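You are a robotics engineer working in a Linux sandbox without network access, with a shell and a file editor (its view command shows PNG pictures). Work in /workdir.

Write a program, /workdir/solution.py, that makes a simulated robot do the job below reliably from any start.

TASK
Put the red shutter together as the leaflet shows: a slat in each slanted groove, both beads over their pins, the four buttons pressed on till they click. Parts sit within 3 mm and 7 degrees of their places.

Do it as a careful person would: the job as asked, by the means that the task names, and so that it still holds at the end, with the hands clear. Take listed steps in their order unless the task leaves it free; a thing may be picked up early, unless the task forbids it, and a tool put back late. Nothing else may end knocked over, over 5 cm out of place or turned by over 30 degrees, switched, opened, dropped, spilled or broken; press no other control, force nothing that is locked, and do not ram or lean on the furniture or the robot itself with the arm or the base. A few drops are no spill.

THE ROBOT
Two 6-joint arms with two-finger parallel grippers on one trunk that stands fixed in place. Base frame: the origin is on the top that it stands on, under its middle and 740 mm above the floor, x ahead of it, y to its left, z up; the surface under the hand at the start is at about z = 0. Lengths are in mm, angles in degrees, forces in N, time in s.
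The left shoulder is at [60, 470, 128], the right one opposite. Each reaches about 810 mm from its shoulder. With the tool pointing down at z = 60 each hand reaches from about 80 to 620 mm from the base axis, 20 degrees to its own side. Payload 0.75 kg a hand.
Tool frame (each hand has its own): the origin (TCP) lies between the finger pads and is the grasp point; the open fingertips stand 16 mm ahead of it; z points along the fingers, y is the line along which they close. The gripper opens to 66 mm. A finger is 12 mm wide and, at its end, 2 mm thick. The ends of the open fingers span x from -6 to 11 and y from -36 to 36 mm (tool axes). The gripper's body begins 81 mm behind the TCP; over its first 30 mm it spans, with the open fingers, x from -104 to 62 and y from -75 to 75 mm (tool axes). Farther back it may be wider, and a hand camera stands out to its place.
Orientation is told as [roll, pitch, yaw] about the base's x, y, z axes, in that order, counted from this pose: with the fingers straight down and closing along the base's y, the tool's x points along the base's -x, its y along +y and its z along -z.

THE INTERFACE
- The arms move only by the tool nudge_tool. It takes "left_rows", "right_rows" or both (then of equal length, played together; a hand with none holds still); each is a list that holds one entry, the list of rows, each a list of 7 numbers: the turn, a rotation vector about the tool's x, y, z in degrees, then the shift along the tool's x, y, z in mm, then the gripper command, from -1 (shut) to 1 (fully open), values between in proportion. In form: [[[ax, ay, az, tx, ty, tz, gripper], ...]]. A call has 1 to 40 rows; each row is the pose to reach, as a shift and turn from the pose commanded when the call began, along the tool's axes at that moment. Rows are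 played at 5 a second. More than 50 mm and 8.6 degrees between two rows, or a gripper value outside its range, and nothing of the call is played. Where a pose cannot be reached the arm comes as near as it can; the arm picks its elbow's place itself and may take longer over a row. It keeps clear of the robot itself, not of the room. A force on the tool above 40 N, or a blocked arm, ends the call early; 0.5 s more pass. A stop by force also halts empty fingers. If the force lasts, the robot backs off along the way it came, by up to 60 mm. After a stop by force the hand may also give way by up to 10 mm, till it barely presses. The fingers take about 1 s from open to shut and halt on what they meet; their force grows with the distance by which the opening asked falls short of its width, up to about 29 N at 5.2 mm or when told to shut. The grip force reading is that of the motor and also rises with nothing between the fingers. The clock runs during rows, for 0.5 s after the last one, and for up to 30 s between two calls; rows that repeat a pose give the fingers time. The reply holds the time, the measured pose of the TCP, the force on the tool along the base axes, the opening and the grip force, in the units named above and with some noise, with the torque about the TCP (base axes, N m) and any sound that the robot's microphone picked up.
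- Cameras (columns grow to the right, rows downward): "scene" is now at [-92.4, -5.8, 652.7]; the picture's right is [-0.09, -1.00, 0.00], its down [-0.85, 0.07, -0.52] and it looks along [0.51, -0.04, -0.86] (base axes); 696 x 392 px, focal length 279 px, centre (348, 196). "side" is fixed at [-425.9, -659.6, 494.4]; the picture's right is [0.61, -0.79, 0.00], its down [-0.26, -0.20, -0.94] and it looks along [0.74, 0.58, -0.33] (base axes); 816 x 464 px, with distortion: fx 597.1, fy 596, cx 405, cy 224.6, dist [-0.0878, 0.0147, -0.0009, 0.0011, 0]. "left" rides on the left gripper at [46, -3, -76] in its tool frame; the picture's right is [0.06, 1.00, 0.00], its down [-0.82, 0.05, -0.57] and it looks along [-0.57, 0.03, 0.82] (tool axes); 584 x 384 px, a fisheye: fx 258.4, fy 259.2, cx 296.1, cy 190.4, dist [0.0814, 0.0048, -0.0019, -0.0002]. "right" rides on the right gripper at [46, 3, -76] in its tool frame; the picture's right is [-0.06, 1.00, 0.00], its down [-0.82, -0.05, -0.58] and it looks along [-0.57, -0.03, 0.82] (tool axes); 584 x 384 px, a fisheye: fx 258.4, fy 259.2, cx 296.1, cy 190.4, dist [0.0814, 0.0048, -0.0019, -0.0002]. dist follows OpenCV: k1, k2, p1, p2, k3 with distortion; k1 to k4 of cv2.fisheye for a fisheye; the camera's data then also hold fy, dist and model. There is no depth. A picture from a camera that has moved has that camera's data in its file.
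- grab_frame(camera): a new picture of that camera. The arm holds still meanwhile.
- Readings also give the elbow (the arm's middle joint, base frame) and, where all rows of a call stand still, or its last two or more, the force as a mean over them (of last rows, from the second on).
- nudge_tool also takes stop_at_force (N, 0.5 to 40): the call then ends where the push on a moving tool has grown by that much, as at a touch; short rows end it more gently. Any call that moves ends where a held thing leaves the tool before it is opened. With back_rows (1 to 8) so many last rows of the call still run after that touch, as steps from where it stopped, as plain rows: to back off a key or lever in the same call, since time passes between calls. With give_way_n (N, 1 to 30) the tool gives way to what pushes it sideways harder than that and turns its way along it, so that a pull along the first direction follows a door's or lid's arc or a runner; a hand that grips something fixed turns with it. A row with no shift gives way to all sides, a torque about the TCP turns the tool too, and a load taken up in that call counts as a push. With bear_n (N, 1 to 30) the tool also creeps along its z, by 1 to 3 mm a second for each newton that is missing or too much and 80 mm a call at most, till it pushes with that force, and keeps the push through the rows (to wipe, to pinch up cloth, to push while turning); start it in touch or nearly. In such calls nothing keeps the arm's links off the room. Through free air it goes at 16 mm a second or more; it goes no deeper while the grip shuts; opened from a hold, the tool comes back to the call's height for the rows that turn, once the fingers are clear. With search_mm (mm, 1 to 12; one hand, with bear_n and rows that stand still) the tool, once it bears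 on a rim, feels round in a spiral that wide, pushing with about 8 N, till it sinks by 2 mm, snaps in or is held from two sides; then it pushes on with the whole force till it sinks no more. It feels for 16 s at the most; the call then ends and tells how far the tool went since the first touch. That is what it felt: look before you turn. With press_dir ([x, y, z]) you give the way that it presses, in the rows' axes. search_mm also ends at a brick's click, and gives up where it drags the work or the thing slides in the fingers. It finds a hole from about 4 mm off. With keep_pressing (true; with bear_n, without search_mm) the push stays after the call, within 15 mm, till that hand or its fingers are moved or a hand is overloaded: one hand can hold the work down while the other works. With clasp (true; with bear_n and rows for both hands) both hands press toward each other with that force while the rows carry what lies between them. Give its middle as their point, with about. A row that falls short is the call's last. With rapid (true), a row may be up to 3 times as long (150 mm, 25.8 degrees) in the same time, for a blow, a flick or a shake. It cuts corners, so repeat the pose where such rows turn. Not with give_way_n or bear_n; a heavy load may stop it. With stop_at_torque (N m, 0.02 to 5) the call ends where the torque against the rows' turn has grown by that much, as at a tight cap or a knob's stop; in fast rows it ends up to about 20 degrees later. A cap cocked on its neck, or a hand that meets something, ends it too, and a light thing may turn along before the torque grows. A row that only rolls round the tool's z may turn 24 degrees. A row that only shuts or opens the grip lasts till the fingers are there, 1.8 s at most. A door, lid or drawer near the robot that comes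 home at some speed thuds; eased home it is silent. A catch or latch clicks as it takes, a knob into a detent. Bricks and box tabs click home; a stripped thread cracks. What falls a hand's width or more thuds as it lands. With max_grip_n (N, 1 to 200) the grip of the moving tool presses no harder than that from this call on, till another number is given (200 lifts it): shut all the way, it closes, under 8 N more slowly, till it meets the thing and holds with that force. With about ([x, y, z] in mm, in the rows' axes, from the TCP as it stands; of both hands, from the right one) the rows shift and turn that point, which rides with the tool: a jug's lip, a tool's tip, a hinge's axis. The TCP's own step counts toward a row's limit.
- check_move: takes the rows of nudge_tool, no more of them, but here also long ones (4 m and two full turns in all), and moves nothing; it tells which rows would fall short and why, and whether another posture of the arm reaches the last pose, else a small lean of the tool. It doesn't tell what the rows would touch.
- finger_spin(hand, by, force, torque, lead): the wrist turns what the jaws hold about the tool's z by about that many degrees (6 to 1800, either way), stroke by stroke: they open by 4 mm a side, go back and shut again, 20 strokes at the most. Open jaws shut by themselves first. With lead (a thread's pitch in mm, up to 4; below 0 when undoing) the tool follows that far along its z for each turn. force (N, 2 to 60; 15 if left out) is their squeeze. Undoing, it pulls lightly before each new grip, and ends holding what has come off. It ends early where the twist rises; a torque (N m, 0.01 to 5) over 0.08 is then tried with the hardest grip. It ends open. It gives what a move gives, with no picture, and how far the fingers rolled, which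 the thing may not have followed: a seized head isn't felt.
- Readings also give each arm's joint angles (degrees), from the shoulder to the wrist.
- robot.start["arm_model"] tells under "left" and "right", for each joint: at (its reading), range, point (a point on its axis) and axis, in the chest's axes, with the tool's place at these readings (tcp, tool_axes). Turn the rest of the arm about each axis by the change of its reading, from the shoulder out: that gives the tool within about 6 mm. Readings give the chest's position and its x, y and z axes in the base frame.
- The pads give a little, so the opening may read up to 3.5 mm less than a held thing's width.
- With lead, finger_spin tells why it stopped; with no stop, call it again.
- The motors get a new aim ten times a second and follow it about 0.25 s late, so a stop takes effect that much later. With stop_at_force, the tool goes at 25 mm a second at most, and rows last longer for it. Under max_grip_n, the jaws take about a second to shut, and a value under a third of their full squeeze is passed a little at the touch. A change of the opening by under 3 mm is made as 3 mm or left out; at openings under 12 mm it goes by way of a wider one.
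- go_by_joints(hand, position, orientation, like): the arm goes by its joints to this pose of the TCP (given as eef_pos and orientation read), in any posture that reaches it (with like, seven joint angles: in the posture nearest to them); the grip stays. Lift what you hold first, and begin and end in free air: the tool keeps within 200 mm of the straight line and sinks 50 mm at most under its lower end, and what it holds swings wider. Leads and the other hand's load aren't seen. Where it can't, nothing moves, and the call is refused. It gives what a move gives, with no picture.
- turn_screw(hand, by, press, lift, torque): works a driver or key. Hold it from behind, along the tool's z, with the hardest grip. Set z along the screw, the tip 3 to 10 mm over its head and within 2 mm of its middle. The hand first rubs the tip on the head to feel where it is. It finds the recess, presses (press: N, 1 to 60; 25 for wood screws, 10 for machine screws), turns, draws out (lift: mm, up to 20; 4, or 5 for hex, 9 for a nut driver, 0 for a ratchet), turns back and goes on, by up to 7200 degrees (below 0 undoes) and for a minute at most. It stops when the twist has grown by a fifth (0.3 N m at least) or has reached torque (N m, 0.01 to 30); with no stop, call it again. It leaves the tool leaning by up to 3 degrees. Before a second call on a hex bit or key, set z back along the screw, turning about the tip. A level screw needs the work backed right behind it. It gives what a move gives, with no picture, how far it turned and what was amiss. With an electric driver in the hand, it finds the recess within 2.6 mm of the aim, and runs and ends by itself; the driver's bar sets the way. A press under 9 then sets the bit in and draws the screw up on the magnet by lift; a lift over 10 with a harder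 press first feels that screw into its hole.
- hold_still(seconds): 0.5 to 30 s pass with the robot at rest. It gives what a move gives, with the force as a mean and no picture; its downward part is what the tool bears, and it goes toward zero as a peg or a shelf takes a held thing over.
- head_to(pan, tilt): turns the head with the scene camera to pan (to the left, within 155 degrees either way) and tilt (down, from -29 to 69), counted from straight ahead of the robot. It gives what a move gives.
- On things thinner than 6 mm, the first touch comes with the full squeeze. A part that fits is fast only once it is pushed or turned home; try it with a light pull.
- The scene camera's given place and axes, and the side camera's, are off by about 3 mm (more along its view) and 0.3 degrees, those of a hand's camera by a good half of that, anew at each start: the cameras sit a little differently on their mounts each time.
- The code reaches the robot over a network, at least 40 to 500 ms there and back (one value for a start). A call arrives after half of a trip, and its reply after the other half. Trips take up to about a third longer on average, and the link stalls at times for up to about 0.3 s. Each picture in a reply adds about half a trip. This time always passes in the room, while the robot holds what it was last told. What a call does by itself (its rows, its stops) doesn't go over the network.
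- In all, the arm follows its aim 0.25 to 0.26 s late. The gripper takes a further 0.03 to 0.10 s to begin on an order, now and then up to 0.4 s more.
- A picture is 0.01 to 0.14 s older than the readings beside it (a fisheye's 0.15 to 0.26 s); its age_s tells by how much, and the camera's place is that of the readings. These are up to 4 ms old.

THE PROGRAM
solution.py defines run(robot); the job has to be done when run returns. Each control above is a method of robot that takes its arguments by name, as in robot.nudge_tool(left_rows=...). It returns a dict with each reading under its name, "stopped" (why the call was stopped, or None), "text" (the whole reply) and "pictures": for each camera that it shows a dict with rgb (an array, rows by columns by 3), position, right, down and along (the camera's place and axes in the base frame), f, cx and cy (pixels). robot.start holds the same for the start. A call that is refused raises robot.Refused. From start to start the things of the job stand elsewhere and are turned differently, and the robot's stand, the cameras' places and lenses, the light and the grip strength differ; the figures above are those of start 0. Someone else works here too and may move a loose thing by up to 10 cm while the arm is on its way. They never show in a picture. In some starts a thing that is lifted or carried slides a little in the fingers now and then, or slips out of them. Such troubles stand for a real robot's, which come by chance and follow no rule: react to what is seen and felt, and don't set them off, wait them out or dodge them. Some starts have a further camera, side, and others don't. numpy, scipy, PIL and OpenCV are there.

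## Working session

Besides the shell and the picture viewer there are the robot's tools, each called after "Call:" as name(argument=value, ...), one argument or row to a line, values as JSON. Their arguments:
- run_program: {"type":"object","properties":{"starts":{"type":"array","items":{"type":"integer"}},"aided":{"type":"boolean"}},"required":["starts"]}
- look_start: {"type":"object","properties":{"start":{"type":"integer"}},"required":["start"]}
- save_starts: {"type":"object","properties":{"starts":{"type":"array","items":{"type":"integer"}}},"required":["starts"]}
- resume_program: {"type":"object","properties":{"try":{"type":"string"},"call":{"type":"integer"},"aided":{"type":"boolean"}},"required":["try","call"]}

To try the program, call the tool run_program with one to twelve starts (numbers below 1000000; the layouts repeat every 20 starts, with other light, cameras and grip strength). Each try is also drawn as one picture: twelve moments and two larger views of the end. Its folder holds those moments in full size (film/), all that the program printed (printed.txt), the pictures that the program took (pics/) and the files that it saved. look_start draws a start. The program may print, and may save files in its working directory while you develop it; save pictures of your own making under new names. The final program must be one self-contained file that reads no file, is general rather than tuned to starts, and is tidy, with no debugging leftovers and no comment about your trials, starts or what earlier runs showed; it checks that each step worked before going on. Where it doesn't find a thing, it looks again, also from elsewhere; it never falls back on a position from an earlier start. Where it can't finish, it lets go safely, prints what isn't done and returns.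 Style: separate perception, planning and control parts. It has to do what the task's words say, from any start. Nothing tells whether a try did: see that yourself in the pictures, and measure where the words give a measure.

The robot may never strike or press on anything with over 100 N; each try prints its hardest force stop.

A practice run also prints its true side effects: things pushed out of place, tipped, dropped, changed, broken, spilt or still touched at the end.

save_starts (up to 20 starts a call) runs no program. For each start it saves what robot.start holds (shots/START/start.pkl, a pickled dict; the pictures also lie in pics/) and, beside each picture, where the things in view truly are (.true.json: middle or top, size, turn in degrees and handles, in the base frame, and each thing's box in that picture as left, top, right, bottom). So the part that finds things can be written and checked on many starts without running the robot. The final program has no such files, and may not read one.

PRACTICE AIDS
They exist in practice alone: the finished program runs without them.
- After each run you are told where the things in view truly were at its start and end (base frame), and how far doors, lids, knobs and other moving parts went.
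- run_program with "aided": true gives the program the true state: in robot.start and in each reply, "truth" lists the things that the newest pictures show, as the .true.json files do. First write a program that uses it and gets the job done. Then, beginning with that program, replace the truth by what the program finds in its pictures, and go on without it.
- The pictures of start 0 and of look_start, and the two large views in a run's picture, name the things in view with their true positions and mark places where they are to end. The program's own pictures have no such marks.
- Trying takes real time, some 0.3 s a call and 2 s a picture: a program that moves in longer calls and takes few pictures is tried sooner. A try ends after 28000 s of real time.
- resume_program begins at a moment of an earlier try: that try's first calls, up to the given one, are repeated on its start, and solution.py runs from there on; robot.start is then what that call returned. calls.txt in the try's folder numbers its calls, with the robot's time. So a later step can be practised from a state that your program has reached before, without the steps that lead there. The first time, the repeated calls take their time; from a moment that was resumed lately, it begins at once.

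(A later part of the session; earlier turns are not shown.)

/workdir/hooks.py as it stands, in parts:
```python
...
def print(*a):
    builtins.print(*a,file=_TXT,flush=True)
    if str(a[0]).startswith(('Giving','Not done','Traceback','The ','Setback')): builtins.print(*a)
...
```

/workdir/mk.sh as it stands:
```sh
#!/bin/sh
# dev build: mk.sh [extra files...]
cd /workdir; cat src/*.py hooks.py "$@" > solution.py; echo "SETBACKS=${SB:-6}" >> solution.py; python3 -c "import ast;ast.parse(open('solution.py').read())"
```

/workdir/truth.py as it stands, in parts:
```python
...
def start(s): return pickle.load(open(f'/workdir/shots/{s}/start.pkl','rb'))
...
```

Call:
run_program(
  starts=[88,89,90,91,92,93,94,95,96,97,98,99],
)

```text
start 88: the program ran to its end; ended at 1066 s after 452 calls; force stops 0; side effects: none; picture: runs/046_start88/film.png
truly, at the start (base frame, mm): shutter slat middle [365.0, 456.0, 24.0], turned 0.0 degrees; shutter slat middle [352.0, 425.0, 24.0], turned 0.0 degrees; shutter slat middle [340.0, 393.0, 24.0], turned 0.0 degrees; shutter slat middle [327.0, 362.0, 24.0], turned 0.0 degrees; shutter slat middle [315.0, 330.0, 24.0], turned 0.0 degrees; shutter slat middle [428.0, -268.0, 24.0], turned -90.0 degrees; shutter slat middle [439.0, -300.0, 24.0], turned -90.0 degrees; shutter slat middle [450.0, -332.0, 24.0], turned -90.0 degrees; shutter slat middle [461.0, -364.0, 24.0], turned -90.0 degrees; cover bead middle [202.0, -100.0, 17.0], turned -88.0 degrees; cover bead middle [251.0, -98.0, 17.0], turned -88.0 degrees; wooden button middle [130.0, 303.0, 8.0], turned 20.0 degrees; wooden button middle [267.0, 252.0, 8.0], turned 12.0 degrees; wooden button middle [257.0, 178.0, 8.0], turned -23.0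 degrees; wooden button middle [153.0, -317.0, 8.0], turned -65.0 degrees; slat comb middle [445.0, -316.0, 9.0], turned -71.0 degrees
truly, at the end (base frame, mm): shutter slat middle [390.0, 176.0, 32.0], turned 90.0 degrees; shutter slat middle [390.0, 143.0, 32.0], turned 90.0 degrees; shutter slat middle [390.0, 110.0, 32.0], turned -90.0 degrees; shutter slat middle [390.0, 44.0, 32.0], turned -90.0 degrees; shutter slat middle [390.0, 77.0, 32.0], turned -90.0 degrees; shutter slat middle [390.0, -23.0, 32.0], turned 90.0 degrees; shutter slat middle [390.0, -88.0, 32.0], turned 90.0 degrees; shutter slat middle [391.0, -56.0, 32.0], turned 90.0 degrees; shutter slat middle [391.0, 11.0, 32.0], turned 90.0 degrees; cover bead middle [476.0, 20.0, 56.0], turned -90.0 degrees; cover bead middle [304.0, 20.0, 56.0], turned -90.0 degrees; wooden button middle [476.0, 150.0, 68.0], turned 38.0 degrees; wooden button middle [304.0, 150.0, 68.0], turned -8.0 degrees; wooden button middle [476.0, -110.0, 68.0], turned -73.0 degrees; wooden button middle [304.0, -110.0, 68.0], turned -61.0 degrees; slat comb middle [340.0, 395.0, 9.0], turned -112.0 degrees
Setback: a slat is not where it was.
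Setback: a button is not where it was.
Setback: a button is not where it was.

start 89: the program ran to its end; ended at 995 s after 456 calls; force stops 0; side effects: none; picture: runs/046_start89/film.png
truly, at the start (base frame, mm): shutter slat middle [372.0, 379.0, 24.0], turned 0.0 degrees; shutter slat middle [375.0, 345.0, 24.0], turned 0.0 degrees; shutter slat middle [379.0, 311.0, 24.0], turned 0.0 degrees; shutter slat middle [382.0, 278.0, 24.0], turned 0.0 degrees; shutter slat middle [385.0, 244.0, 24.0], turned 0.0 degrees; shutter slat middle [425.0, -316.0, 24.0], turned 0.0 degrees; shutter slat middle [441.0, -346.0, 24.0], turned 0.0 degrees; shutter slat middle [457.0, -375.0, 24.0], turned 0.0 degrees; shutter slat middle [474.0, -405.0, 24.0], turned 0.0 degrees; cover bead middle [156.0, -66.0, 17.0], turned -91.0 degrees; cover bead middle [205.0, -67.0, 17.0], turned -91.0 degrees; wooden button middle [83.0, 126.0, 8.0], turned 13.0 degrees; wooden button middle [221.0, 281.0, 8.0], turned 124.0 degrees; wooden button middle [73.0, -91.0, 8.0], turned -157.0 degrees; wooden button middle [248.0, -359.0, 8.0], turned 60.0 degrees; red shutter frame middle [340.0, -30.0, 40.0], turned -90.0 degrees
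truly, at the end (base frame, mm): shutter slat middle [339.0, -7.0, 32.0], turned -90.0 degrees; shutter slat middle [340.0, 26.0, 32.0], turned -90.0 degrees; shutter slat middle [339.0, 59.0, 32.0], turned -90.0 degrees; shutter slat middle [339.0, 125.0, 32.0], turned 90.0 degrees; shutter slat middle [339.0, 92.0, 32.0], turned -90.0 degrees; shutter slat middle [339.0, -139.0, 32.0], turned 90.0 degrees; shutter slat middle [339.0, -106.0, 32.0], turned 90.0 degrees; shutter slat middle [339.0, -73.0, 32.0], turned 90.0 degrees; shutter slat middle [339.0, -40.0, 32.0], turned 90.0 degrees; cover bead middle [425.0, -31.0, 56.0], turned -90.0 degrees; cover bead middle [253.0, -30.0, 56.0], turned -90.0 degrees; wooden button middle [253.0, 100.0, 68.0], turned 34.0 degrees; wooden button middle [425.0, 99.0, 68.0], turned 122.0 degrees; wooden button middle [425.0, -161.0, 68.0], turned 153.0 degrees; wooden button middle [253.0, -160.0, 68.0], turned 82.0 degrees; slat comb middle [379.0, 311.0, 9.0], turned -84.0 degrees
Setback: a slat missed its seat.

start 90: the program ran to its end; ended at 1299 s after 491 calls; force stops 0; side effects: none; picture: runs/046_start90/film.png
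truly, at the start (base frame, mm): shutter slat middle [391.0, 371.0, 24.0], turned -90.0 degrees; shutter slat middle [395.0, 337.0, 24.0], turned -90.0 degrees; shutter slat middle [400.0, 303.0, 24.0], turned -90.0 degrees; shutter slat middle [404.0, 269.0, 24.0], turned -90.0 degrees; shutter slat middle [408.0, 236.0, 24.0], turned -90.0 degrees; shutter slat middle [419.0, -322.0, 24.0], turned -90.0 degrees; shutter slat middle [416.0, -356.0, 24.0], turned -90.0 degrees; shutter slat middle [413.0, -390.0, 24.0], turned -90.0 degrees; shutter slat middle [410.0, -424.0, 24.0], turned -90.0 degrees; cover bead middle [139.0, -5.0, 17.0], turned -94.0 degrees; cover bead middle [188.0, -8.0, 17.0], turned -94.0 degrees; wooden button middle [199.0, 289.0, 8.0], turned 19.0 degrees; wooden button middle [138.0, 288.0, 8.0], turned 146.0 degrees; wooden button middle [77.0, -140.0, 8.0], turned -92.0 degrees; wooden button middle [75.0, -266.0, 8.0], turned -74.0 degrees; red shutter frame middle [340.0, -30.0, 40.0], turned -90.0 degrees
truly, at the end (base frame, mm): shutter slat middle [340.0, -6.0, 32.0], turned -90.0 degrees; shutter slat middle [340.0, 126.0, 32.0], turned -90.0 degrees; shutter slat middle [340.0, 93.0, 32.0], turned -90.0 degrees; shutter slat middle [339.0, 27.0, 32.0], turned -90.0 degrees; shutter slat middle [340.0, 60.0, 32.0], turned -90.0 degrees; shutter slat middle [340.0, -72.0, 32.0], turned 90.0 degrees; shutter slat middle [339.0, -105.0, 32.0], turned 90.0 degrees; shutter slat middle [340.0, -39.0, 32.0], turned 90.0 degrees; shutter slat middle [339.0, -138.0, 32.0], turned 90.0 degrees; cover bead middle [253.0, -30.0, 56.0], turned -90.0 degrees; cover bead middle [425.0, -31.0, 56.0], turned -90.0 degrees; wooden button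 middle [426.0, 100.0, 68.0], turned 25.0 degrees; wooden button middle [254.0, 101.0, 68.0], turned 138.0 degrees; wooden button middle [425.0, -160.0, 68.0], turned -125.0 degrees; wooden button middle [253.0, -159.0, 68.0], turned -95.0 degrees; slat comb middle [415.0, -373.0, 9.0], turned -95.0 degrees
Setback: a slat is not in the fingers.
Setback: a slat missed its seat.
Setback: a slat missed its seat.

start 91: the program ran to its end; ended at 1052 s after 452 calls; force stops 0; side effects: none; picture: runs/046_start91/film.png
truly, at the start (base frame, mm): shutter slat middle [412.0, 331.0, 24.0], turned -90.0 degrees; shutter slat middle [424.0, 299.0, 24.0], turned -90.0 degrees; shutter slat middle [435.0, 267.0, 24.0], turned -90.0 degrees; shutter slat middle [447.0, 235.0, 24.0], turned -90.0 degrees; shutter slat middle [458.0, 203.0, 24.0], turned -90.0 degrees; shutter slat middle [406.0, -329.0, 24.0], turned -90.0 degrees; shutter slat middle [401.0, -363.0, 24.0], turned -90.0 degrees; shutter slat middle [396.0, -397.0, 24.0], turned -90.0 degrees; shutter slat middle [390.0, -430.0, 24.0], turned -90.0 degrees; cover bead middle [203.0, -96.0, 17.0], turned -90.0 degrees; cover bead middle [252.0, -96.0, 17.0], turned -90.0 degrees; wooden button middle [189.0, 166.0, 8.0], turned -131.0 degrees; wooden button middle [209.0, 228.0, 8.0], turned 176.0 degrees; wooden button middle [267.0, -520.0, 8.0], turned -67.0 degrees; wooden button middle [267.0, -415.0, 8.0], turned -179.0 degrees; red shutter frame middle [390.0, -80.0, 40.0], turned -90.0 degrees
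truly, at the end (base frame, mm): shutter slat middle [389.0, 76.0, 32.0], turned -90.0 degrees; shutter slat middle [389.0, 43.0, 32.0], turned -90.0 degrees; shutter slat middle [389.0, 10.0, 32.0], turned -90.0 degrees; shutter slat middle [389.0, -23.0, 32.0], turned -90.0 degrees; shutter slat middle [389.0, -56.0, 32.0], turned -90.0 degrees; shutter slat middle [389.0, -155.0, 32.0], turned 90.0 degrees; shutter slat middle [388.0, -122.0, 32.0], turned 90.0 degrees; shutter slat middle [389.0, -89.0, 32.0], turned 90.0 degrees; shutter slat middle [389.0, -188.0, 32.0], turned 90.0 degrees; cover bead middle [475.0, -80.0, 56.0], turned -90.0 degrees; cover bead middle [303.0, -79.0, 56.0], turned -90.0 degrees; wooden button middle [475.0, 51.0, 68.0], turned -131.0 degrees; wooden button middle [303.0, 51.0, 68.0], turned -175.0 degrees; wooden button middle [303.0, -209.0, 68.0], turned 11.0 degrees; wooden button middle [475.0, -209.0, 68.0], turned -161.0 degrees; slat comb middle [398.0, -380.0, 9.0], turned -99.0 degrees

start 92: the program ran to its end; ended at 1108 s after 479 calls; force stops 0; side effects: none; picture: runs/046_start92/film.png
truly, at the start (base frame, mm): shutter slat middle [283.0, 305.0, 24.0], turned -106.0 degrees; shutter slat middle [288.0, 272.0, 24.0], turned -90.0 degrees; shutter slat middle [292.0, 238.0, 24.0], turned -106.0 degrees; shutter slat middle [297.0, 204.0, 24.0], turned -90.0 degrees; shutter slat middle [301.0, 170.0, 24.0], turned -90.0 degrees; shutter slat middle [353.0, -362.0, 24.0], turned -63.0 degrees; shutter slat middle [374.0, -388.0, 24.0], turned -63.0 degrees; shutter slat middle [395.0, -415.0, 24.0], turned -63.0 degrees; shutter slat middle [416.0, -442.0, 24.0], turned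 -63.0 degrees; cover bead middle [205.0, -125.0, 17.0], turned -92.0 degrees; cover bead middle [254.0, -127.0, 17.0], turned -92.0 degrees; wooden button middle [461.0, 287.0, 8.0], turned -34.0 degrees; wooden button middle [263.0, 403.0, 8.0], turned 146.0 degrees; wooden button middle [192.0, -338.0, 8.0], turned -102.0 degrees; wooden button middle [119.0, -261.0, 8.0], turned -2.0 degrees; red shutter frame middle [390.0, -80.0, 40.0], turned -90.0 degrees
truly, at the end (base frame, mm): shutter slat middle [391.0, -88.0, 32.0], turned -90.0 degrees; shutter slat middle [390.0, -55.0, 32.0], turned -90.0 degrees; shutter slat middle [391.0, -22.0, 32.0], turned -90.0 degrees; shutter slat middle [391.0, 11.0, 32.0], turned -90.0 degrees; shutter slat middle [391.0, 44.0, 32.0], turned -90.0 degrees; shutter slat middle [390.0, -121.0, 32.0], turned 90.0 degrees; shutter slat middle [390.0, -154.0, 32.0], turned 90.0 degrees; shutter slat middle [391.0, -187.0, 32.0], turned 90.0 degrees; shutter slat middle [390.0, 77.0, 32.0], turned 90.0 degrees; cover bead middle [304.0, -79.0, 56.0], turned -90.0 degrees; cover bead middle [477.0, -80.0, 56.0], turned -90.0 degrees; wooden button middle [477.0, 51.0, 68.0], turned -77.0 degrees; wooden button middle [305.0, 51.0, 68.0], turned 103.0 degrees; wooden button middle [305.0, -209.0, 68.0], turned -103.0 degrees; wooden button middle [477.0, -209.0, 68.0], turned -37.0 degrees; slat comb middle [385.0, -402.0, 9.0], turned -52.0 degrees
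Setback: a slat is not in the fingers.
Setback: a slat missed its seat.
Setback: a button is not where it was.

start 93: the program ran to its end; ended at 1060 s after 472 calls; force stops 1, the hardest at 41 N; side effects: none; picture: runs/046_start93/film.png
truly, at the start (base frame, mm): shutter slat middle [316.0, 356.0, 24.0], turned -90.0 degrees; shutter slat middle [314.0, 322.0, 24.0], turned -90.0 degrees; shutter slat middle [312.0, 288.0, 24.0], turned -90.0 degrees; shutter slat middle [310.0, 254.0, 24.0], turned -90.0 degrees; shutter slat middle [308.0, 220.0, 24.0], turned -90.0 degrees; shutter slat middle [466.0, -321.0, 24.0], turned -90.0 degrees; shutter slat middle [463.0, -355.0, 24.0], turned -90.0 degrees; shutter slat middle [461.0, -388.0, 24.0], turned -90.0 degrees; shutter slat middle [458.0, -422.0, 24.0], turned -90.0 degrees; cover bead middle [187.0, -88.0, 17.0], turned -97.0 degrees; cover bead middle [236.0, -94.0, 17.0], turned -97.0 degrees; wooden button middle [186.0, 282.0, 8.0], turned 161.0 degrees; wooden button middle [291.0, 452.0, 8.0], turned -151.0 degrees; wooden button middle [253.0, -312.0, 8.0], turned -169.0 degrees; wooden button middle [115.0, -365.0, 8.0], turned 146.0 degrees; slat comb middle [312.0, 288.0, 9.0], turned -94.0 degrees
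truly, at the end (base frame, mm): shutter slat middle [389.0, -6.0, 32.0], turned -90.0 degrees; shutter slat middle [389.0, 27.0, 32.0], turned -90.0 degrees; shutter slat middle [389.0, 60.0, 32.0], turned -90.0 degrees; shutter slat middle [389.0, 93.0, 32.0], turned -90.0 degrees; shutter slat middle [389.0, 126.0, 32.0], turned -90.0 degrees; shutter slat middle [389.0, -39.0, 32.0], turned 90.0 degrees; shutter slat middle [389.0, -72.0, 32.0], turned 90.0 degrees; shutter slat middle [390.0, -105.0, 32.0], turned 90.0 degrees; shutter slat middle [389.0, -138.0, 32.0], turned 90.0 degrees; cover bead middle [475.0, -29.0, 56.0], turned -90.0 degrees; cover bead middle [303.0, -30.0, 56.0], turned -90.0 degrees; wooden button middle [475.0, 100.0, 68.0], turned 162.0 degrees; wooden button middle [303.0, 100.0, 68.0], turned 140.0 degrees; wooden button middle [476.0, -160.0, 68.0], turned -170.0 degrees; wooden button middle [304.0, -160.0, 68.0], turned 125.0 degrees; slat comb middle [312.0, 288.0, 9.0], turned -94.0 degrees
Setback: a button did not click.

start 94: the program ran to its end; ended at 991 s after 435 calls; force stops 0; side effects: none; picture: runs/046_start94/film.png
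truly, at the start (base frame, mm): shutter slat middle [270.0, 445.0, 24.0], turned -90.0 degrees; shutter slat middle [267.0, 411.0, 24.0], turned -90.0 degrees; shutter slat middle [264.0, 377.0, 24.0], turned -90.0 degrees; shutter slat middle [261.0, 343.0, 24.0], turned -90.0 degrees; shutter slat middle [258.0, 309.0, 24.0], turned -90.0 degrees; shutter slat middle [381.0, -246.0, 24.0], turned -90.0 degrees; shutter slat middle [378.0, -280.0, 24.0], turned -90.0 degrees; shutter slat middle [374.0, -314.0, 24.0], turned -90.0 degrees; shutter slat middle [370.0, -348.0, 24.0], turned -90.0 degrees; cover bead middle [190.0, 82.0, 17.0], turned -94.0 degrees; cover bead middle [239.0, 78.0, 17.0], turned -94.0 degrees; wooden button middle [431.0, 422.0, 8.0], turned 52.0 degrees; wooden button middle [102.0, 230.0, 8.0], turned -30.0 degrees; wooden button middle [258.0, -399.0, 8.0], turned 2.0 degrees; wooden button middle [250.0, -177.0, 8.0], turned 177.0 degrees; slat comb middle [376.0, -297.0, 9.0], turned -96.0 degrees
truly, at the end (base frame, mm): shutter slat middle [389.0, 44.0, 32.0], turned -90.0 degrees; shutter slat middle [390.0, 77.0, 32.0], turned -90.0 degrees; shutter slat middle [390.0, 110.0, 32.0], turned -90.0 degrees; shutter slat middle [390.0, 143.0, 32.0], turned 90.0 degrees; shutter slat middle [390.0, 176.0, 32.0], turned 90.0 degrees; shutter slat middle [390.0, 11.0, 32.0], turned 90.0 degrees; shutter slat middle [389.0, -55.0, 32.0], turned 90.0 degrees; shutter slat middle [389.0, -22.0, 32.0], turned 90.0 degrees; shutter slat middle [390.0, -88.0, 32.0], turned 90.0 degrees; cover bead middle [475.0, 20.0, 56.0], turned -90.0 degrees; cover bead middle [304.0, 20.0, 56.0], turned -90.0 degrees; wooden button middle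 [304.0, 151.0, 68.0], turned -3.0 degrees; wooden button middle [476.0, 150.0, 68.0], turned 11.0 degrees; wooden button middle [303.0, -109.0, 68.0], turned 41.0 degrees; wooden button middle [475.0, -110.0, 68.0], turned 179.0 degrees; slat comb middle [264.0, 377.0, 9.0], turned -95.0 degrees

start 95: the program ran to its end; ended at 1098 s after 451 calls; force stops 0; side effects: none; picture: runs/046_start95/film.png
truly, at the start (base frame, mm): shutter slat middle [302.0, 303.0, 24.0], turned -90.0 degrees; shutter slat middle [299.0, 270.0, 24.0], turned -90.0 degrees; shutter slat middle [296.0, 236.0, 24.0], turned -90.0 degrees; shutter slat middle [293.0, 202.0, 24.0], turned -90.0 degrees; shutter slat middle [290.0, 168.0, 24.0], turned -90.0 degrees; shutter slat middle [428.0, -365.0, 24.0], turned 0.0 degrees; shutter slat middle [430.0, -399.0, 24.0], turned 0.0 degrees; shutter slat middle [433.0, -433.0, 24.0], turned 0.0 degrees; shutter slat middle [436.0, -467.0, 24.0], turned 0.0 degrees; cover bead middle [157.0, -99.0, 17.0], turned -95.0 degrees; cover bead middle [206.0, -103.0, 17.0], turned -95.0 degrees; wooden button middle [330.0, 392.0, 8.0], turned -113.0 degrees; wooden button middle [243.0, 411.0, 8.0], turned 36.0 degrees; wooden button middle [253.0, -540.0, 8.0], turned 108.0 degrees; wooden button middle [271.0, -334.0, 8.0], turned 141.0 degrees; red shutter frame middle [390.0, -80.0, 40.0], turned -90.0 degrees
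truly, at the end (base frame, mm): shutter slat middle [391.0, -55.0, 32.0], turned -90.0 degrees; shutter slat middle [391.0, -22.0, 32.0], turned -90.0 degrees; shutter slat middle [391.0, 11.0, 32.0], turned -90.0 degrees; shutter slat middle [391.0, 44.0, 32.0], turned -90.0 degrees; shutter slat middle [391.0, 77.0, 32.0], turned -90.0 degrees; shutter slat middle [391.0, -88.0, 32.0], turned 90.0 degrees; shutter slat middle [391.0, -121.0, 32.0], turned 90.0 degrees; shutter slat middle [391.0, -154.0, 32.0], turned 90.0 degrees; shutter slat middle [390.0, -187.0, 32.0], turned 90.0 degrees; cover bead middle [477.0, -79.0, 56.0], turned -90.0 degrees; cover bead middle [305.0, -79.0, 56.0], turned -90.0 degrees; wooden button middle [477.0, 51.0, 68.0], turned -172.0 degrees; wooden button middle [305.0, 51.0, 68.0], turned 0.0 degrees; wooden button middle [477.0, -209.0, 68.0], turned 167.0 degrees; wooden button middle [305.0, -209.0, 68.0], turned 143.0 degrees; slat comb middle [432.0, -416.0, 9.0], turned -86.0 degrees

start 96: the program ran to its end; ended at 974 s after 457 calls; force stops 0; side effects: none; picture: runs/046_start96/film.png
truly, at the start (base frame, mm): shutter slat middle [451.0, 407.0, 24.0], turned -90.0 degrees; shutter slat middle [450.0, 374.0, 24.0], turned -90.0 degrees; shutter slat middle [450.0, 340.0, 24.0], turned -90.0 degrees; shutter slat middle [449.0, 306.0, 24.0], turned -90.0 degrees; shutter slat middle [449.0, 272.0, 24.0], turned -90.0 degrees; shutter slat middle [356.0, -237.0, 24.0], turned -90.0 degrees; shutter slat middle [353.0, -271.0, 24.0], turned -90.0 degrees; shutter slat middle [351.0, -305.0, 24.0], turned -90.0 degrees; shutter slat middle [348.0, -339.0, 24.0], turned -90.0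 degrees; cover bead middle [156.0, -26.0, 17.0], turned -85.0 degrees; cover bead middle [205.0, -22.0, 17.0], turned -85.0 degrees; wooden button middle [140.0, 206.0, 8.0], turned -92.0 degrees; wooden button middle [264.0, 454.0, 8.0], turned -168.0 degrees; wooden button middle [460.0, -400.0, 8.0], turned -31.0 degrees; wooden button middle [125.0, -303.0, 8.0], turned 171.0 degrees; slat comb middle [352.0, -288.0, 9.0], turned -94.0 degrees
truly, at the end (base frame, mm): shutter slat middle [389.0, 43.0, 32.0], turned -90.0 degrees; shutter slat middle [389.0, 76.0, 32.0], turned -90.0 degrees; shutter slat middle [390.0, 109.0, 32.0], turned -90.0 degrees; shutter slat middle [389.0, 142.0, 32.0], turned 90.0 degrees; shutter slat middle [390.0, 175.0, 32.0], turned 90.0 degrees; shutter slat middle [390.0, 10.0, 32.0], turned 90.0 degrees; shutter slat middle [390.0, -23.0, 32.0], turned 90.0 degrees; shutter slat middle [389.0, -56.0, 32.0], turned 90.0 degrees; shutter slat middle [389.0, -89.0, 32.0], turned 90.0 degrees; cover bead middle [304.0, 19.0, 56.0], turned -90.0 degrees; cover bead middle [475.0, 20.0, 56.0], turned -90.0 degrees; wooden button middle [476.0, 149.0, 68.0], turned -52.0 degrees; wooden button middle [304.0, 149.0, 68.0], turned 132.0 degrees; wooden button middle [303.0, -111.0, 68.0], turned 37.0 degrees; wooden button middle [475.0, -111.0, 68.0], turned 151.0 degrees; slat comb middle [352.0, -288.0, 9.0], turned -94.0 degrees
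Setback: a slat missed its seat.
Setback: a slat missed its seat.

start 97: the program ran to its end; ended at 1164 s after 476 calls; force stops 0; side effects: none; picture: runs/046_start97/film.png
truly, at the start (base frame, mm): shutter slat middle [464.0, 342.0, 24.0], turned 0.0 degrees; shutter slat middle [470.0, 309.0, 24.0], turned 0.0 degrees; shutter slat middle [476.0, 275.0, 24.0], turned 0.0 degrees; shutter slat middle [482.0, 242.0, 24.0], turned 0.0 degrees; shutter slat middle [489.0, 208.0, 24.0], turned 0.0 degrees; shutter slat middle [465.0, -379.0, 24.0], turned 0.0 degrees; shutter slat middle [446.0, -407.0, 24.0], turned 0.0 degrees; shutter slat middle [426.0, -435.0, 24.0], turned 0.0 degrees; shutter slat middle [407.0, -463.0, 24.0], turned 0.0 degrees; cover bead middle [169.0, -105.0, 17.0], turned -91.0 degrees; cover bead middle [218.0, -106.0, 17.0], turned -91.0 degrees; wooden button middle [249.0, 100.0, 8.0], turned -165.0 degrees; wooden button middle [283.0, 404.0, 8.0], turned 144.0 degrees; wooden button middle [192.0, -313.0, 8.0], turned -161.0 degrees; wooden button middle [248.0, -401.0, 8.0], turned 91.0 degrees; red shutter frame middle [390.0, -80.0, 40.0], turned -90.0 degrees
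truly, at the end (base frame, mm): shutter slat middle [390.0, -56.0, 32.0], turned -90.0 degrees; shutter slat middle [389.0, 76.0, 32.0], turned -90.0 degrees; shutter slat middle [390.0, 43.0, 32.0], turned -90.0 degrees; shutter slat middle [390.0, 10.0, 32.0], turned -90.0 degrees; shutter slat middle [389.0, -23.0, 32.0], turned -90.0 degrees; shutter slat middle [389.0, -89.0, 32.0], turned 90.0 degrees; shutter slat middle [390.0, -122.0, 32.0], turned 90.0 degrees; shutter slat middle [390.0, -155.0, 32.0], turned 90.0 degrees; shutter slat middle [390.0, -188.0, 32.0], turned 90.0 degrees; cover bead middle [476.0, -80.0, 56.0], turned -90.0 degrees; cover bead middle [303.0, -80.0, 56.0], turned -90.0 degrees; wooden button middle [476.0, 50.0, 68.0], turned -164.0 degrees; wooden button middle [304.0, 50.0, 68.0], turned 98.0 degrees; wooden button middle [304.0, -210.0, 68.0], turned -161.0 degrees; wooden button middle [476.0, -210.0, 68.0], turned 110.0 degrees; slat comb middle [436.0, -421.0, 9.0], turned -125.0 degrees
Setback: a slat is not in the fingers.

start 98: the program ran to its end; ended at 1146 s after 453 calls; force stops 0; side effects: none; picture: runs/046_start98/film.png
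truly, at the start (base frame, mm): shutter slat middle [381.0, 301.0, 24.0], turned -90.0 degrees; shutter slat middle [375.0, 268.0, 24.0], turned -90.0 degrees; shutter slat middle [370.0, 234.0, 24.0], turned -90.0 degrees; shutter slat middle [364.0, 201.0, 24.0], turned -90.0 degrees; shutter slat middle [358.0, 167.0, 24.0], turned -90.0 degrees; shutter slat middle [490.0, -355.0, 24.0], turned -90.0 degrees; shutter slat middle [492.0, -389.0, 24.0], turned -90.0 degrees; shutter slat middle [494.0, -423.0, 24.0], turned -90.0 degrees; shutter slat middle [496.0, -457.0, 24.0], turned -90.0 degrees; cover bead middle [205.0, -110.0, 17.0], turned -92.0 degrees; cover bead middle [254.0, -111.0, 17.0], turned -92.0 degrees; wooden button middle [152.0, 160.0, 8.0], turned -87.0 degrees; wooden button middle [191.0, 388.0, 8.0], turned 74.0 degrees; wooden button middle [291.0, -430.0, 8.0], turned -86.0 degrees; wooden button middle [247.0, -470.0, 8.0], turned 137.0 degrees; red shutter frame middle [390.0, -80.0, 40.0], turned -90.0 degrees
truly, at the end (base frame, mm): shutter slat middle [390.0, -55.0, 32.0], turned -90.0 degrees; shutter slat middle [390.0, -22.0, 32.0], turned -90.0 degrees; shutter slat middle [389.0, 11.0, 32.0], turned -90.0 degrees; shutter slat middle [390.0, 44.0, 32.0], turned -90.0 degrees; shutter slat middle [390.0, 77.0, 32.0], turned -90.0 degrees; shutter slat middle [390.0, -88.0, 32.0], turned 90.0 degrees; shutter slat middle [390.0, -121.0, 32.0], turned 90.0 degrees; shutter slat middle [390.0, -187.0, 32.0], turned 90.0 degrees; shutter slat middle [390.0, -154.0, 32.0], turned 90.0 degrees; cover bead middle [304.0, -79.0, 56.0], turned -90.0 degrees; cover bead middle [476.0, -79.0, 56.0], turned -90.0 degrees;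 wooden button middle [304.0, 51.0, 68.0], turned -75.0 degrees; wooden button middle [476.0, 51.0, 68.0], turned -147.0 degrees; wooden button middle [304.0, -209.0, 68.0], turned -45.0 degrees; wooden button middle [476.0, -209.0, 68.0], turned 179.0 degrees; slat comb middle [493.0, -407.0, 9.0], turned -87.0 degrees

start 99: the program ran to its end; ended at 1006 s after 447 calls; force stops 0; side effects: none; picture: runs/046_start99/film.png
truly, at the start (base frame, mm): shutter slat middle [309.0, 403.0, 24.0], turned -127.0 degrees; shutter slat middle [328.0, 376.0, 24.0], turned -127.0 degrees; shutter slat middle [348.0, 348.0, 24.0], turned -127.0 degrees; shutter slat middle [368.0, 320.0, 24.0], turned -127.0 degrees; shutter slat middle [388.0, 292.0, 24.0], turned -127.0 degrees; shutter slat middle [239.0, -266.0, 24.0], turned -90.0 degrees; shutter slat middle [250.0, -298.0, 24.0], turned -90.0 degrees; shutter slat middle [260.0, -330.0, 24.0], turned -90.0 degrees; shutter slat middle [271.0, -363.0, 24.0], turned -90.0 degrees; cover bead middle [190.0, -22.0, 17.0], turned -91.0 degrees; cover bead middle [239.0, -22.0, 17.0], turned -91.0 degrees; wooden button middle [78.0, 219.0, 8.0], turned 90.0 degrees; wooden button middle [190.0, 254.0, 8.0], turned 77.0 degrees; wooden button middle [88.0, -90.0, 8.0], turned -64.0 degrees; wooden button middle [440.0, -281.0, 8.0], turned 27.0 degrees; red shutter frame middle [390.0, 20.0, 40.0], turned -90.0 degrees
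truly, at the end (base frame, mm): shutter slat middle [390.0, 44.0, 32.0], turned -90.0 degrees; shutter slat middle [389.0, 77.0, 32.0], turned -90.0 degrees; shutter slat middle [389.0, 176.0, 32.0], turned 90.0 degrees; shutter slat middle [390.0, 110.0, 32.0], turned -90.0 degrees; shutter slat middle [389.0, 143.0, 32.0], turned 90.0 degrees; shutter slat middle [390.0, -22.0, 32.0], turned 90.0 degrees; shutter slat middle [390.0, -88.0, 32.0], turned 90.0 degrees; shutter slat middle [389.0, 11.0, 32.0], turned 90.0 degrees; shutter slat middle [389.0, -55.0, 32.0], turned 90.0 degrees; cover bead middle [303.0, 21.0, 56.0], turned -90.0 degrees; cover bead middle [475.0, 21.0, 56.0], turned -90.0 degrees; wooden button middle [475.0, 150.0, 68.0], turned 125.0 degrees; wooden button middle [303.0, 150.0, 68.0], turned 86.0 degrees; wooden button middle [476.0, -110.0, 68.0], turned -106.0 degrees; wooden button middle [304.0, -110.0, 68.0], turned 67.0 degrees; slat comb middle [348.0, 347.0, 9.0], turned -54.0 degrees
Setback: a button is not where it was.
```

View /workdir/runs/046_start93/film.png

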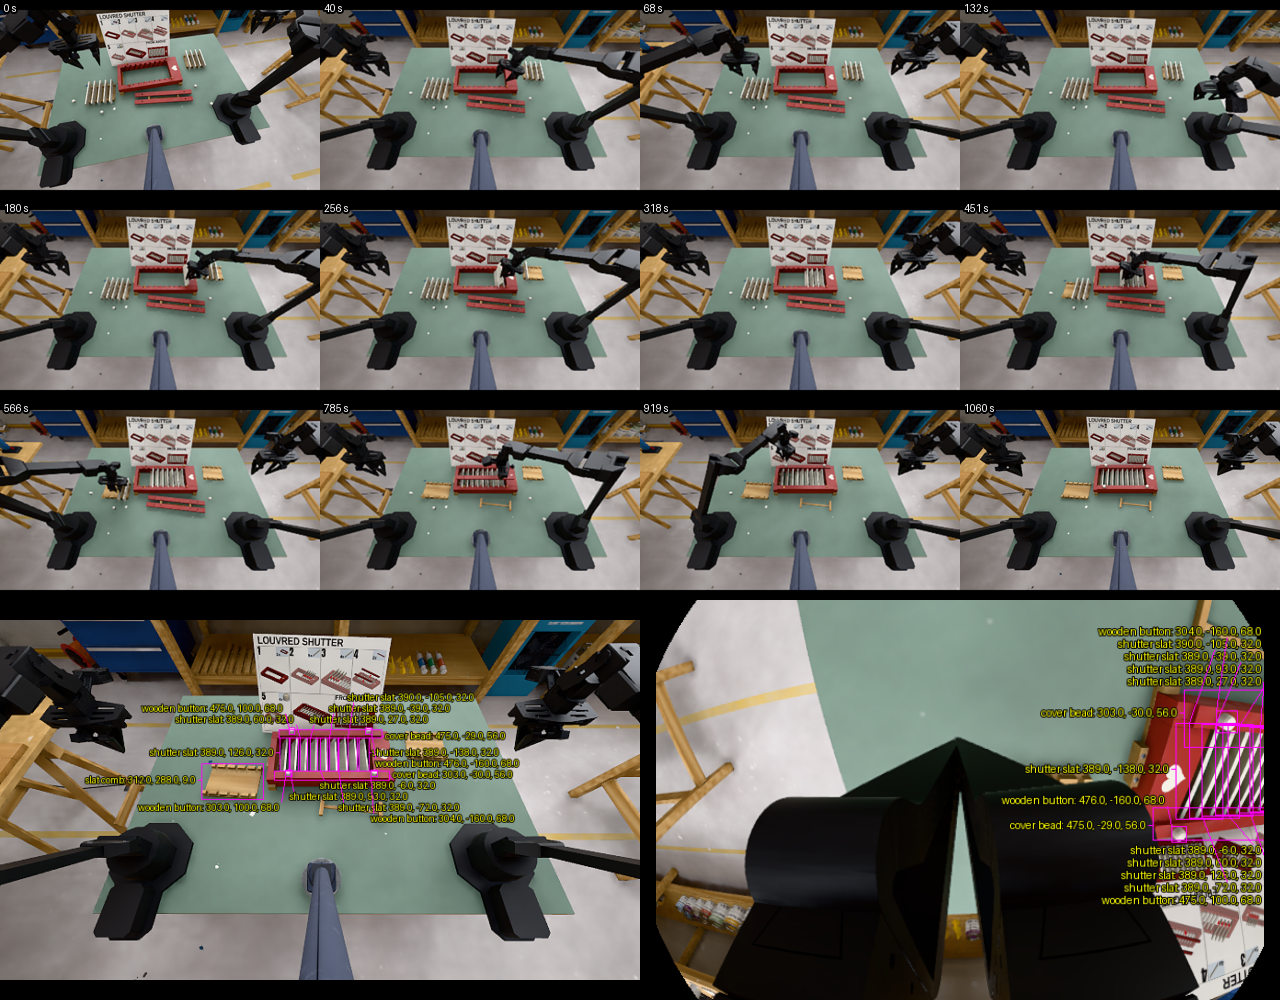

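```bash
cd /workdir && ls runs/046_start93 && cat runs/046_start93/printed.txt && grep -n -i "stop\|click\|thud" runs/046_start93/calls.txt | cut -c1-260 | tail -30
```

```text
calls.txt
film
film.png
pics
printed.txt
solution.py
Setback: a button did not click.
```

```bash
cd /workdir && tail -130 runs/046_start93/calls.txt | cut -c1-130 | awk '{printf "%s | ", $0; if (NR%3==0) print ""}'; echo; ls runs/046_start93/pics | tail -30 | tr '\n' ' '
```

```text
343 815.6 s nudge_tool | 344 818.2 s nudge_tool | 345 819.8 s nudge_tool | 
346 821.4 s nudge_tool | 347 823.0 s nudge_tool | 348 824.2 s nudge_tool | 
349 826.6 s nudge_tool | 350 832.4 s nudge_tool | 351 835.2 s nudge_tool | 
352 837.0 s nudge_tool | 353 839.0 s nudge_tool | 354 839.0 s grab_frame | 
355 841.4 s nudge_tool | 356 843.0 s nudge_tool | 357 844.6 s nudge_tool | 
358 846.1 s nudge_tool | 359 847.8 s nudge_tool | 360 850.0 s nudge_tool | 
361 851.0 s nudge_tool | 362 851.0 s grab_frame | 363 853.0 s nudge_tool | 
364 855.4 s nudge_tool | 365 856.8 s nudge_tool | 366 859.0 s nudge_tool | 
367 860.8 s nudge_tool | 368 861.8 s nudge_tool | 369 864.0 s nudge_tool | 
370 871.5 s nudge_tool | 371 875.0 s nudge_tool | 372 875.1 s grab_frame | 
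373 878.1 s nudge_tool | 374 880.7 s nudge_tool | 375 882.3 s nudge_tool | 
376 883.9 s nudge_tool | 377 885.5 s nudge_tool | 378 886.8 s nudge_tool | 
379 889.2 s nudge_tool | 380 895.4 s nudge_tool | 381 898.2 s nudge_tool | 
382 900.0 s nudge_tool | 383 902.0 s nudge_tool | 384 902.1 s grab_frame | 
385 904.4 s nudge_tool | 386 906.1 s nudge_tool | 387 907.7 s nudge_tool | 
388 909.3 s nudge_tool | 389 910.9 s nudge_tool | 390 913.3 s nudge_tool | 
391 914.2 s nudge_tool | 392 914.3 s grab_frame | 393 916.2 s nudge_tool | 
394 918.6 s nudge_tool | 395 920.0 s nudge_tool | 396 922.0 s nudge_tool | 
397 923.8 s nudge_tool | 398 924.7 s nudge_tool | 399 925.7 s nudge_tool | 
400 927.9 s nudge_tool | 401 929.7 s nudge_tool | 402 929.8 s grab_frame | 
403 931.7 s nudge_tool | 404 933.9 s nudge_tool | 405 935.9 s nudge_tool | 
406 936.9 s nudge_tool | 407 937.9 s nudge_tool | 408 938.9 s nudge_tool | 
409 939.8 s nudge_tool | 410 940.9 s nudge_tool | 411 943.1 s nudge_tool | 
412 946.6 s go_by_joints | 413 950.5 s nudge_tool | 414 954.0 s nudge_tool | 
415 954.1 s grab_frame | 416 956.3 s nudge_tool | 417 958.9 s nudge_tool | 
418 960.5 s nudge_tool | 419 962.0 s nudge_tool | 420 963.6 s nudge_tool | 
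421 965.2 s nudge_tool | 422 966.4 s nudge_tool | 423 968.8 s nudge_tool | 
424 974.4 s nudge_tool | 425 977.3 s nudge_tool | 426 979.1 s nudge_tool | 
427 981.1 s nudge_tool | 428 981.2 s grab_frame | 429 983.5 s nudge_tool | 
430 985.1 s nudge_tool | 431 987.3 s nudge_tool | 432 988.2 s nudge_tool | 
433 988.3 s grab_frame | 434 989.6 s nudge_tool | 435 992.0 s nudge_tool | 
436 993.4 s nudge_tool | 437 995.6 s nudge_tool | 438 997.4 s nudge_tool | 
439 998.4 s nudge_tool | 440 999.3 s nudge_tool | 441 1001.6 s nudge_tool | 
442 1007.0 s nudge_tool | 443 1009.4 s nudge_tool | 444 1009.5 s grab_frame | 
445 1011.6 s nudge_tool | 446 1014.2 s nudge_tool | 447 1015.8 s nudge_tool | 
448 1017.4 s nudge_tool | 449 1019.0 s nudge_tool | 450 1020.4 s nudge_tool | 
451 1022.8 s nudge_tool | 452 1026.4 s nudge_tool | 453 1029.2 s nudge_tool | 
454 1031.0 s nudge_tool | 455 1033.0 s nudge_tool | 456 1033.1 s grab_frame | 
457 1035.4 s nudge_tool | 458 1037.0 s nudge_tool | 459 1038.6 s nudge_tool | 
460 1040.8 s nudge_tool | 461 1041.8 s nudge_tool | 462 1041.9 s grab_frame | 
463 1043.2 s nudge_tool | 464 1045.5 s nudge_tool | 465 1047.3 s nudge_tool | 
466 1049.3 s nudge_tool | 467 1051.1 s nudge_tool | 468 1052.1 s nudge_tool | 
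469 1053.1 s nudge_tool | 470 1054.1 s nudge_tool | 471 1056.3 s nudge_tool | 
472 1060.0 s nudge_tool | 
380_right.json 380_right.png 384_right.json 384_right.png 386_right.json 386_right.png 399_right.json 399_right.png 407_right.json 407_right.png 418_left.json 418_left.png 430_left.json 430_left.png 438_left.json 438_left.png 449_left.json 449_left.png 462_right.json 462_right.png 476_right.json 476_right.png 481_right.json 481_right.png 492_left.json 492_left.png 505_left.json 505_left.png 511_left.json 511_left.png 
```

```bash
cd /workdir && cat cs.py; cat cz.py | head -30
```

```text
# cs.py run a b [cols] [scale]: contact sheet of a run's pictures with file numbers a..b
import sys,glob,os,cv2,numpy as np
run,a,b=sys.argv[1],int(sys.argv[2]),int(sys.argv[3]); cols=int(sys.argv[4]) if len(sys.argv)>4 else 5; s=float(sys.argv[5]) if len(sys.argv)>5 else .55
fs=[f for f in sorted(glob.glob('/workdir/runs/%s/pics/*.png'%run),key=lambda f:int(os.path.basename(f).split('_')[0])) if a<=int(os.path.basename(f).split('_')[0])<=b]
ims=[]
for f in fs:
    im=cv2.resize(cv2.imread(f),(int(584*s),int(384*s)),interpolation=cv2.INTER_AREA); cv2.putText(im,os.path.basename(f)[:-4],(4,16),0,.5,(0,255,255),2); ims.append(im)
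while len(ims)%cols: ims.append(0*ims[0])
cv2.imwrite('/workdir/v/a.png',np.vstack([np.hstack(ims[i:i+cols]) for i in range(0,len(ims),cols)]))
print(len(fs))
# cz.py run x0 y0 x1 y1 scale cols n... : crops of pictures by file number
import sys,glob,os,cv2,numpy as np
run=sys.argv[1]; x0,y0,x1,y1=map(int,sys.argv[2:6]); s=float(sys.argv[6]); cols=int(sys.argv[7]); ims=[]
for n in sys.argv[8:]:
    f=glob.glob('/workdir/runs/%s/pics/%03d_*.png'%(run,int(n)))[0]
    im=cv2.imread(f).astype(np.float32); im=np.clip(im*np.clip(170/np.percentile(im.max(-1),80),1,2.5),0,255).astype(np.uint8)
    im=cv2.resize(im[y0:y1,x0:x1],None,fx=s,fy=s,interpolation=cv2.INTER_CUBIC); cv2.putText(im,os.path.basename(f)[:-4],(4,16),0,.5,(0,255,255),2); ims.append(im)
while len(ims)%cols: ims.append(0*ims[0])
cv2.imwrite('/workdir/v/a.png',np.vstack([np.hstack(ims[i:i+cols]) for i in range(0,len(ims),cols)]))
```

```bash
cd /workdir && cp solution.py bak/solution_046.py && cat > solution.py <<'EOF'
def run(robot):
    print(robot.start.get("text", "")[:1500])
    print({k: v for k, v in robot.start.items() if k in ("stopped", "heard", "left_wrist_force", "left_eef_pos", "left_width")})
EOF
python3 cz.py 046_start93 150 60 450 300 1.4 3 430 438 449
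```

```text
(no output)
```

Call:
resume_program(
  try="046_start93",
  call=410,
)

```text
start 93: the program ran to its end; ended at 941 s after 0 calls; force stops 1, the hardest at 41 N; side effects: ls button0 is still touched; picture: runs/047_start93/film.png
truly, at the start (base frame, mm): shutter slat middle [316.0, 356.0, 24.0], turned -90.0 degrees; shutter slat middle [314.0, 322.0, 24.0], turned -90.0 degrees; shutter slat middle [312.0, 288.0, 24.0], turned -90.0 degrees; shutter slat middle [310.0, 254.0, 24.0], turned -90.0 degrees; shutter slat middle [308.0, 220.0, 24.0], turned -90.0 degrees; shutter slat middle [466.0, -321.0, 24.0], turned -90.0 degrees; shutter slat middle [463.0, -355.0, 24.0], turned -90.0 degrees; shutter slat middle [461.0, -388.0, 24.0], turned -90.0 degrees; shutter slat middle [458.0, -422.0, 24.0], turned -90.0 degrees; cover bead middle [187.0, -88.0, 17.0], turned -97.0 degrees; cover bead middle [236.0, -94.0, 17.0], turned -97.0 degrees; wooden button middle [186.0, 282.0, 8.0], turned 161.0 degrees; wooden button middle [291.0, 452.0, 8.0], turned -151.0 degrees; wooden button middle [253.0, -312.0, 8.0], turned -169.0 degrees; wooden button middle [115.0, -365.0, 8.0], turned 146.0 degrees; slat comb middle [312.0, 288.0, 9.0], turned -94.0 degrees
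truly, at the end (base frame, mm): shutter slat middle [389.0, -6.0, 32.0], turned -90.0 degrees; shutter slat middle [389.0, 27.0, 32.0], turned -90.0 degrees; shutter slat middle [389.0, 60.0, 32.0], turned -90.0 degrees; shutter slat middle [390.0, 93.0, 32.0], turned -90.0 degrees; shutter slat middle [389.0, 126.0, 32.0], turned -90.0 degrees; shutter slat middle [389.0, -39.0, 32.0], turned 90.0 degrees; shutter slat middle [389.0, -72.0, 32.0], turned 90.0 degrees; shutter slat middle [390.0, -105.0, 32.0], turned 90.0 degrees; shutter slat middle [389.0, -138.0, 32.0], turned 90.0 degrees; cover bead middle [475.0, -29.0, 56.0], turned -90.0 degrees; cover bead middle [303.0, -30.0, 56.0], turned -90.0 degrees; wooden button middle [475.0, 100.0, 68.0], turned 162.0 degrees; wooden button middle [291.0, 452.0, 8.0], turned -151.0 degrees; wooden button middle [476.0, -160.0, 68.0], turned -170.0 degrees; wooden button middle [115.0, -365.0, 8.0], turned 146.0 degrees; leaflet middle [614.0, 3.0, 133.0], turned -93.0 degrees
clock: 940.9
left_eef_pos: [483.4, 102.1, 91.6]
left_orientation: [1.8, 1.0, -44.2]
left_wrist_force: [-3.3, 5.4, -0.7]
left_ft_torque: [-0.13, -0.13, 0.01]
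left_width: 0.0
left_grasp_force: 0.0
left_joint angles: [41.7, 48.5, 0.0, 39.8, -1.9, 92.6, -2.7]
left_elbow: [256.9, 294.0, 282.2]
right_eef_pos: [272.6, -468.1, 230.5]
right_orientation: [0.4, -0.8, 2.8]
right_wrist_force: [1.8, -0.1, 1.2]
right_ft_torque: [0.02, 0.04, 0.02]
right_width: 0.0
right_grasp_force: 21.0
right_joint angles: [0.1, -28.3, 0.0, 116.4, 0.4, 91.2, -2.7]
right_elbow: [-30.1, -470.1, 419.9]
left joints allow a turn about the tool's z of: [170.0, -170.0]
chest position: [0.1, 0.0, 127.9]
chest axes: [[1.0, 0.0, 0.0], [0.0, 1.0, 0.0], [0.0, 0.0, 1.0]]
head pan, tilt: [0.0, 62.1]
heard: snap
stops so far: 1, the hardest at 41 N
stopped in row 2 (left hand): the force on the tool passed its limit at 41 N (the readings are from after the stop); the commanded pose is now the measured one
{'stopped': 'stopped in row 2 (left hand): the force on the tool passed its limit at 41 N (the readings are from after the stop); the commanded pose is now the measured one', 'left_eef_pos': [483.4, 102.1, 91.6], 'left_wrist_force': [-3.3, 5.4, -0.7], 'left_width': 0.0, 'heard': 'snap'}
```

View /workdir/v/a.png

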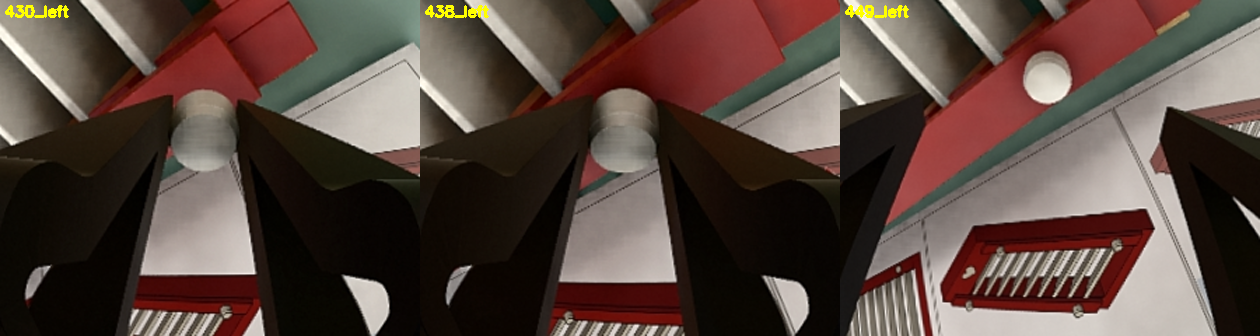

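```bash
cd /workdir
SB=14 ./mk.sh && wc -l solution.py
```

```text
2001 solution.py
```

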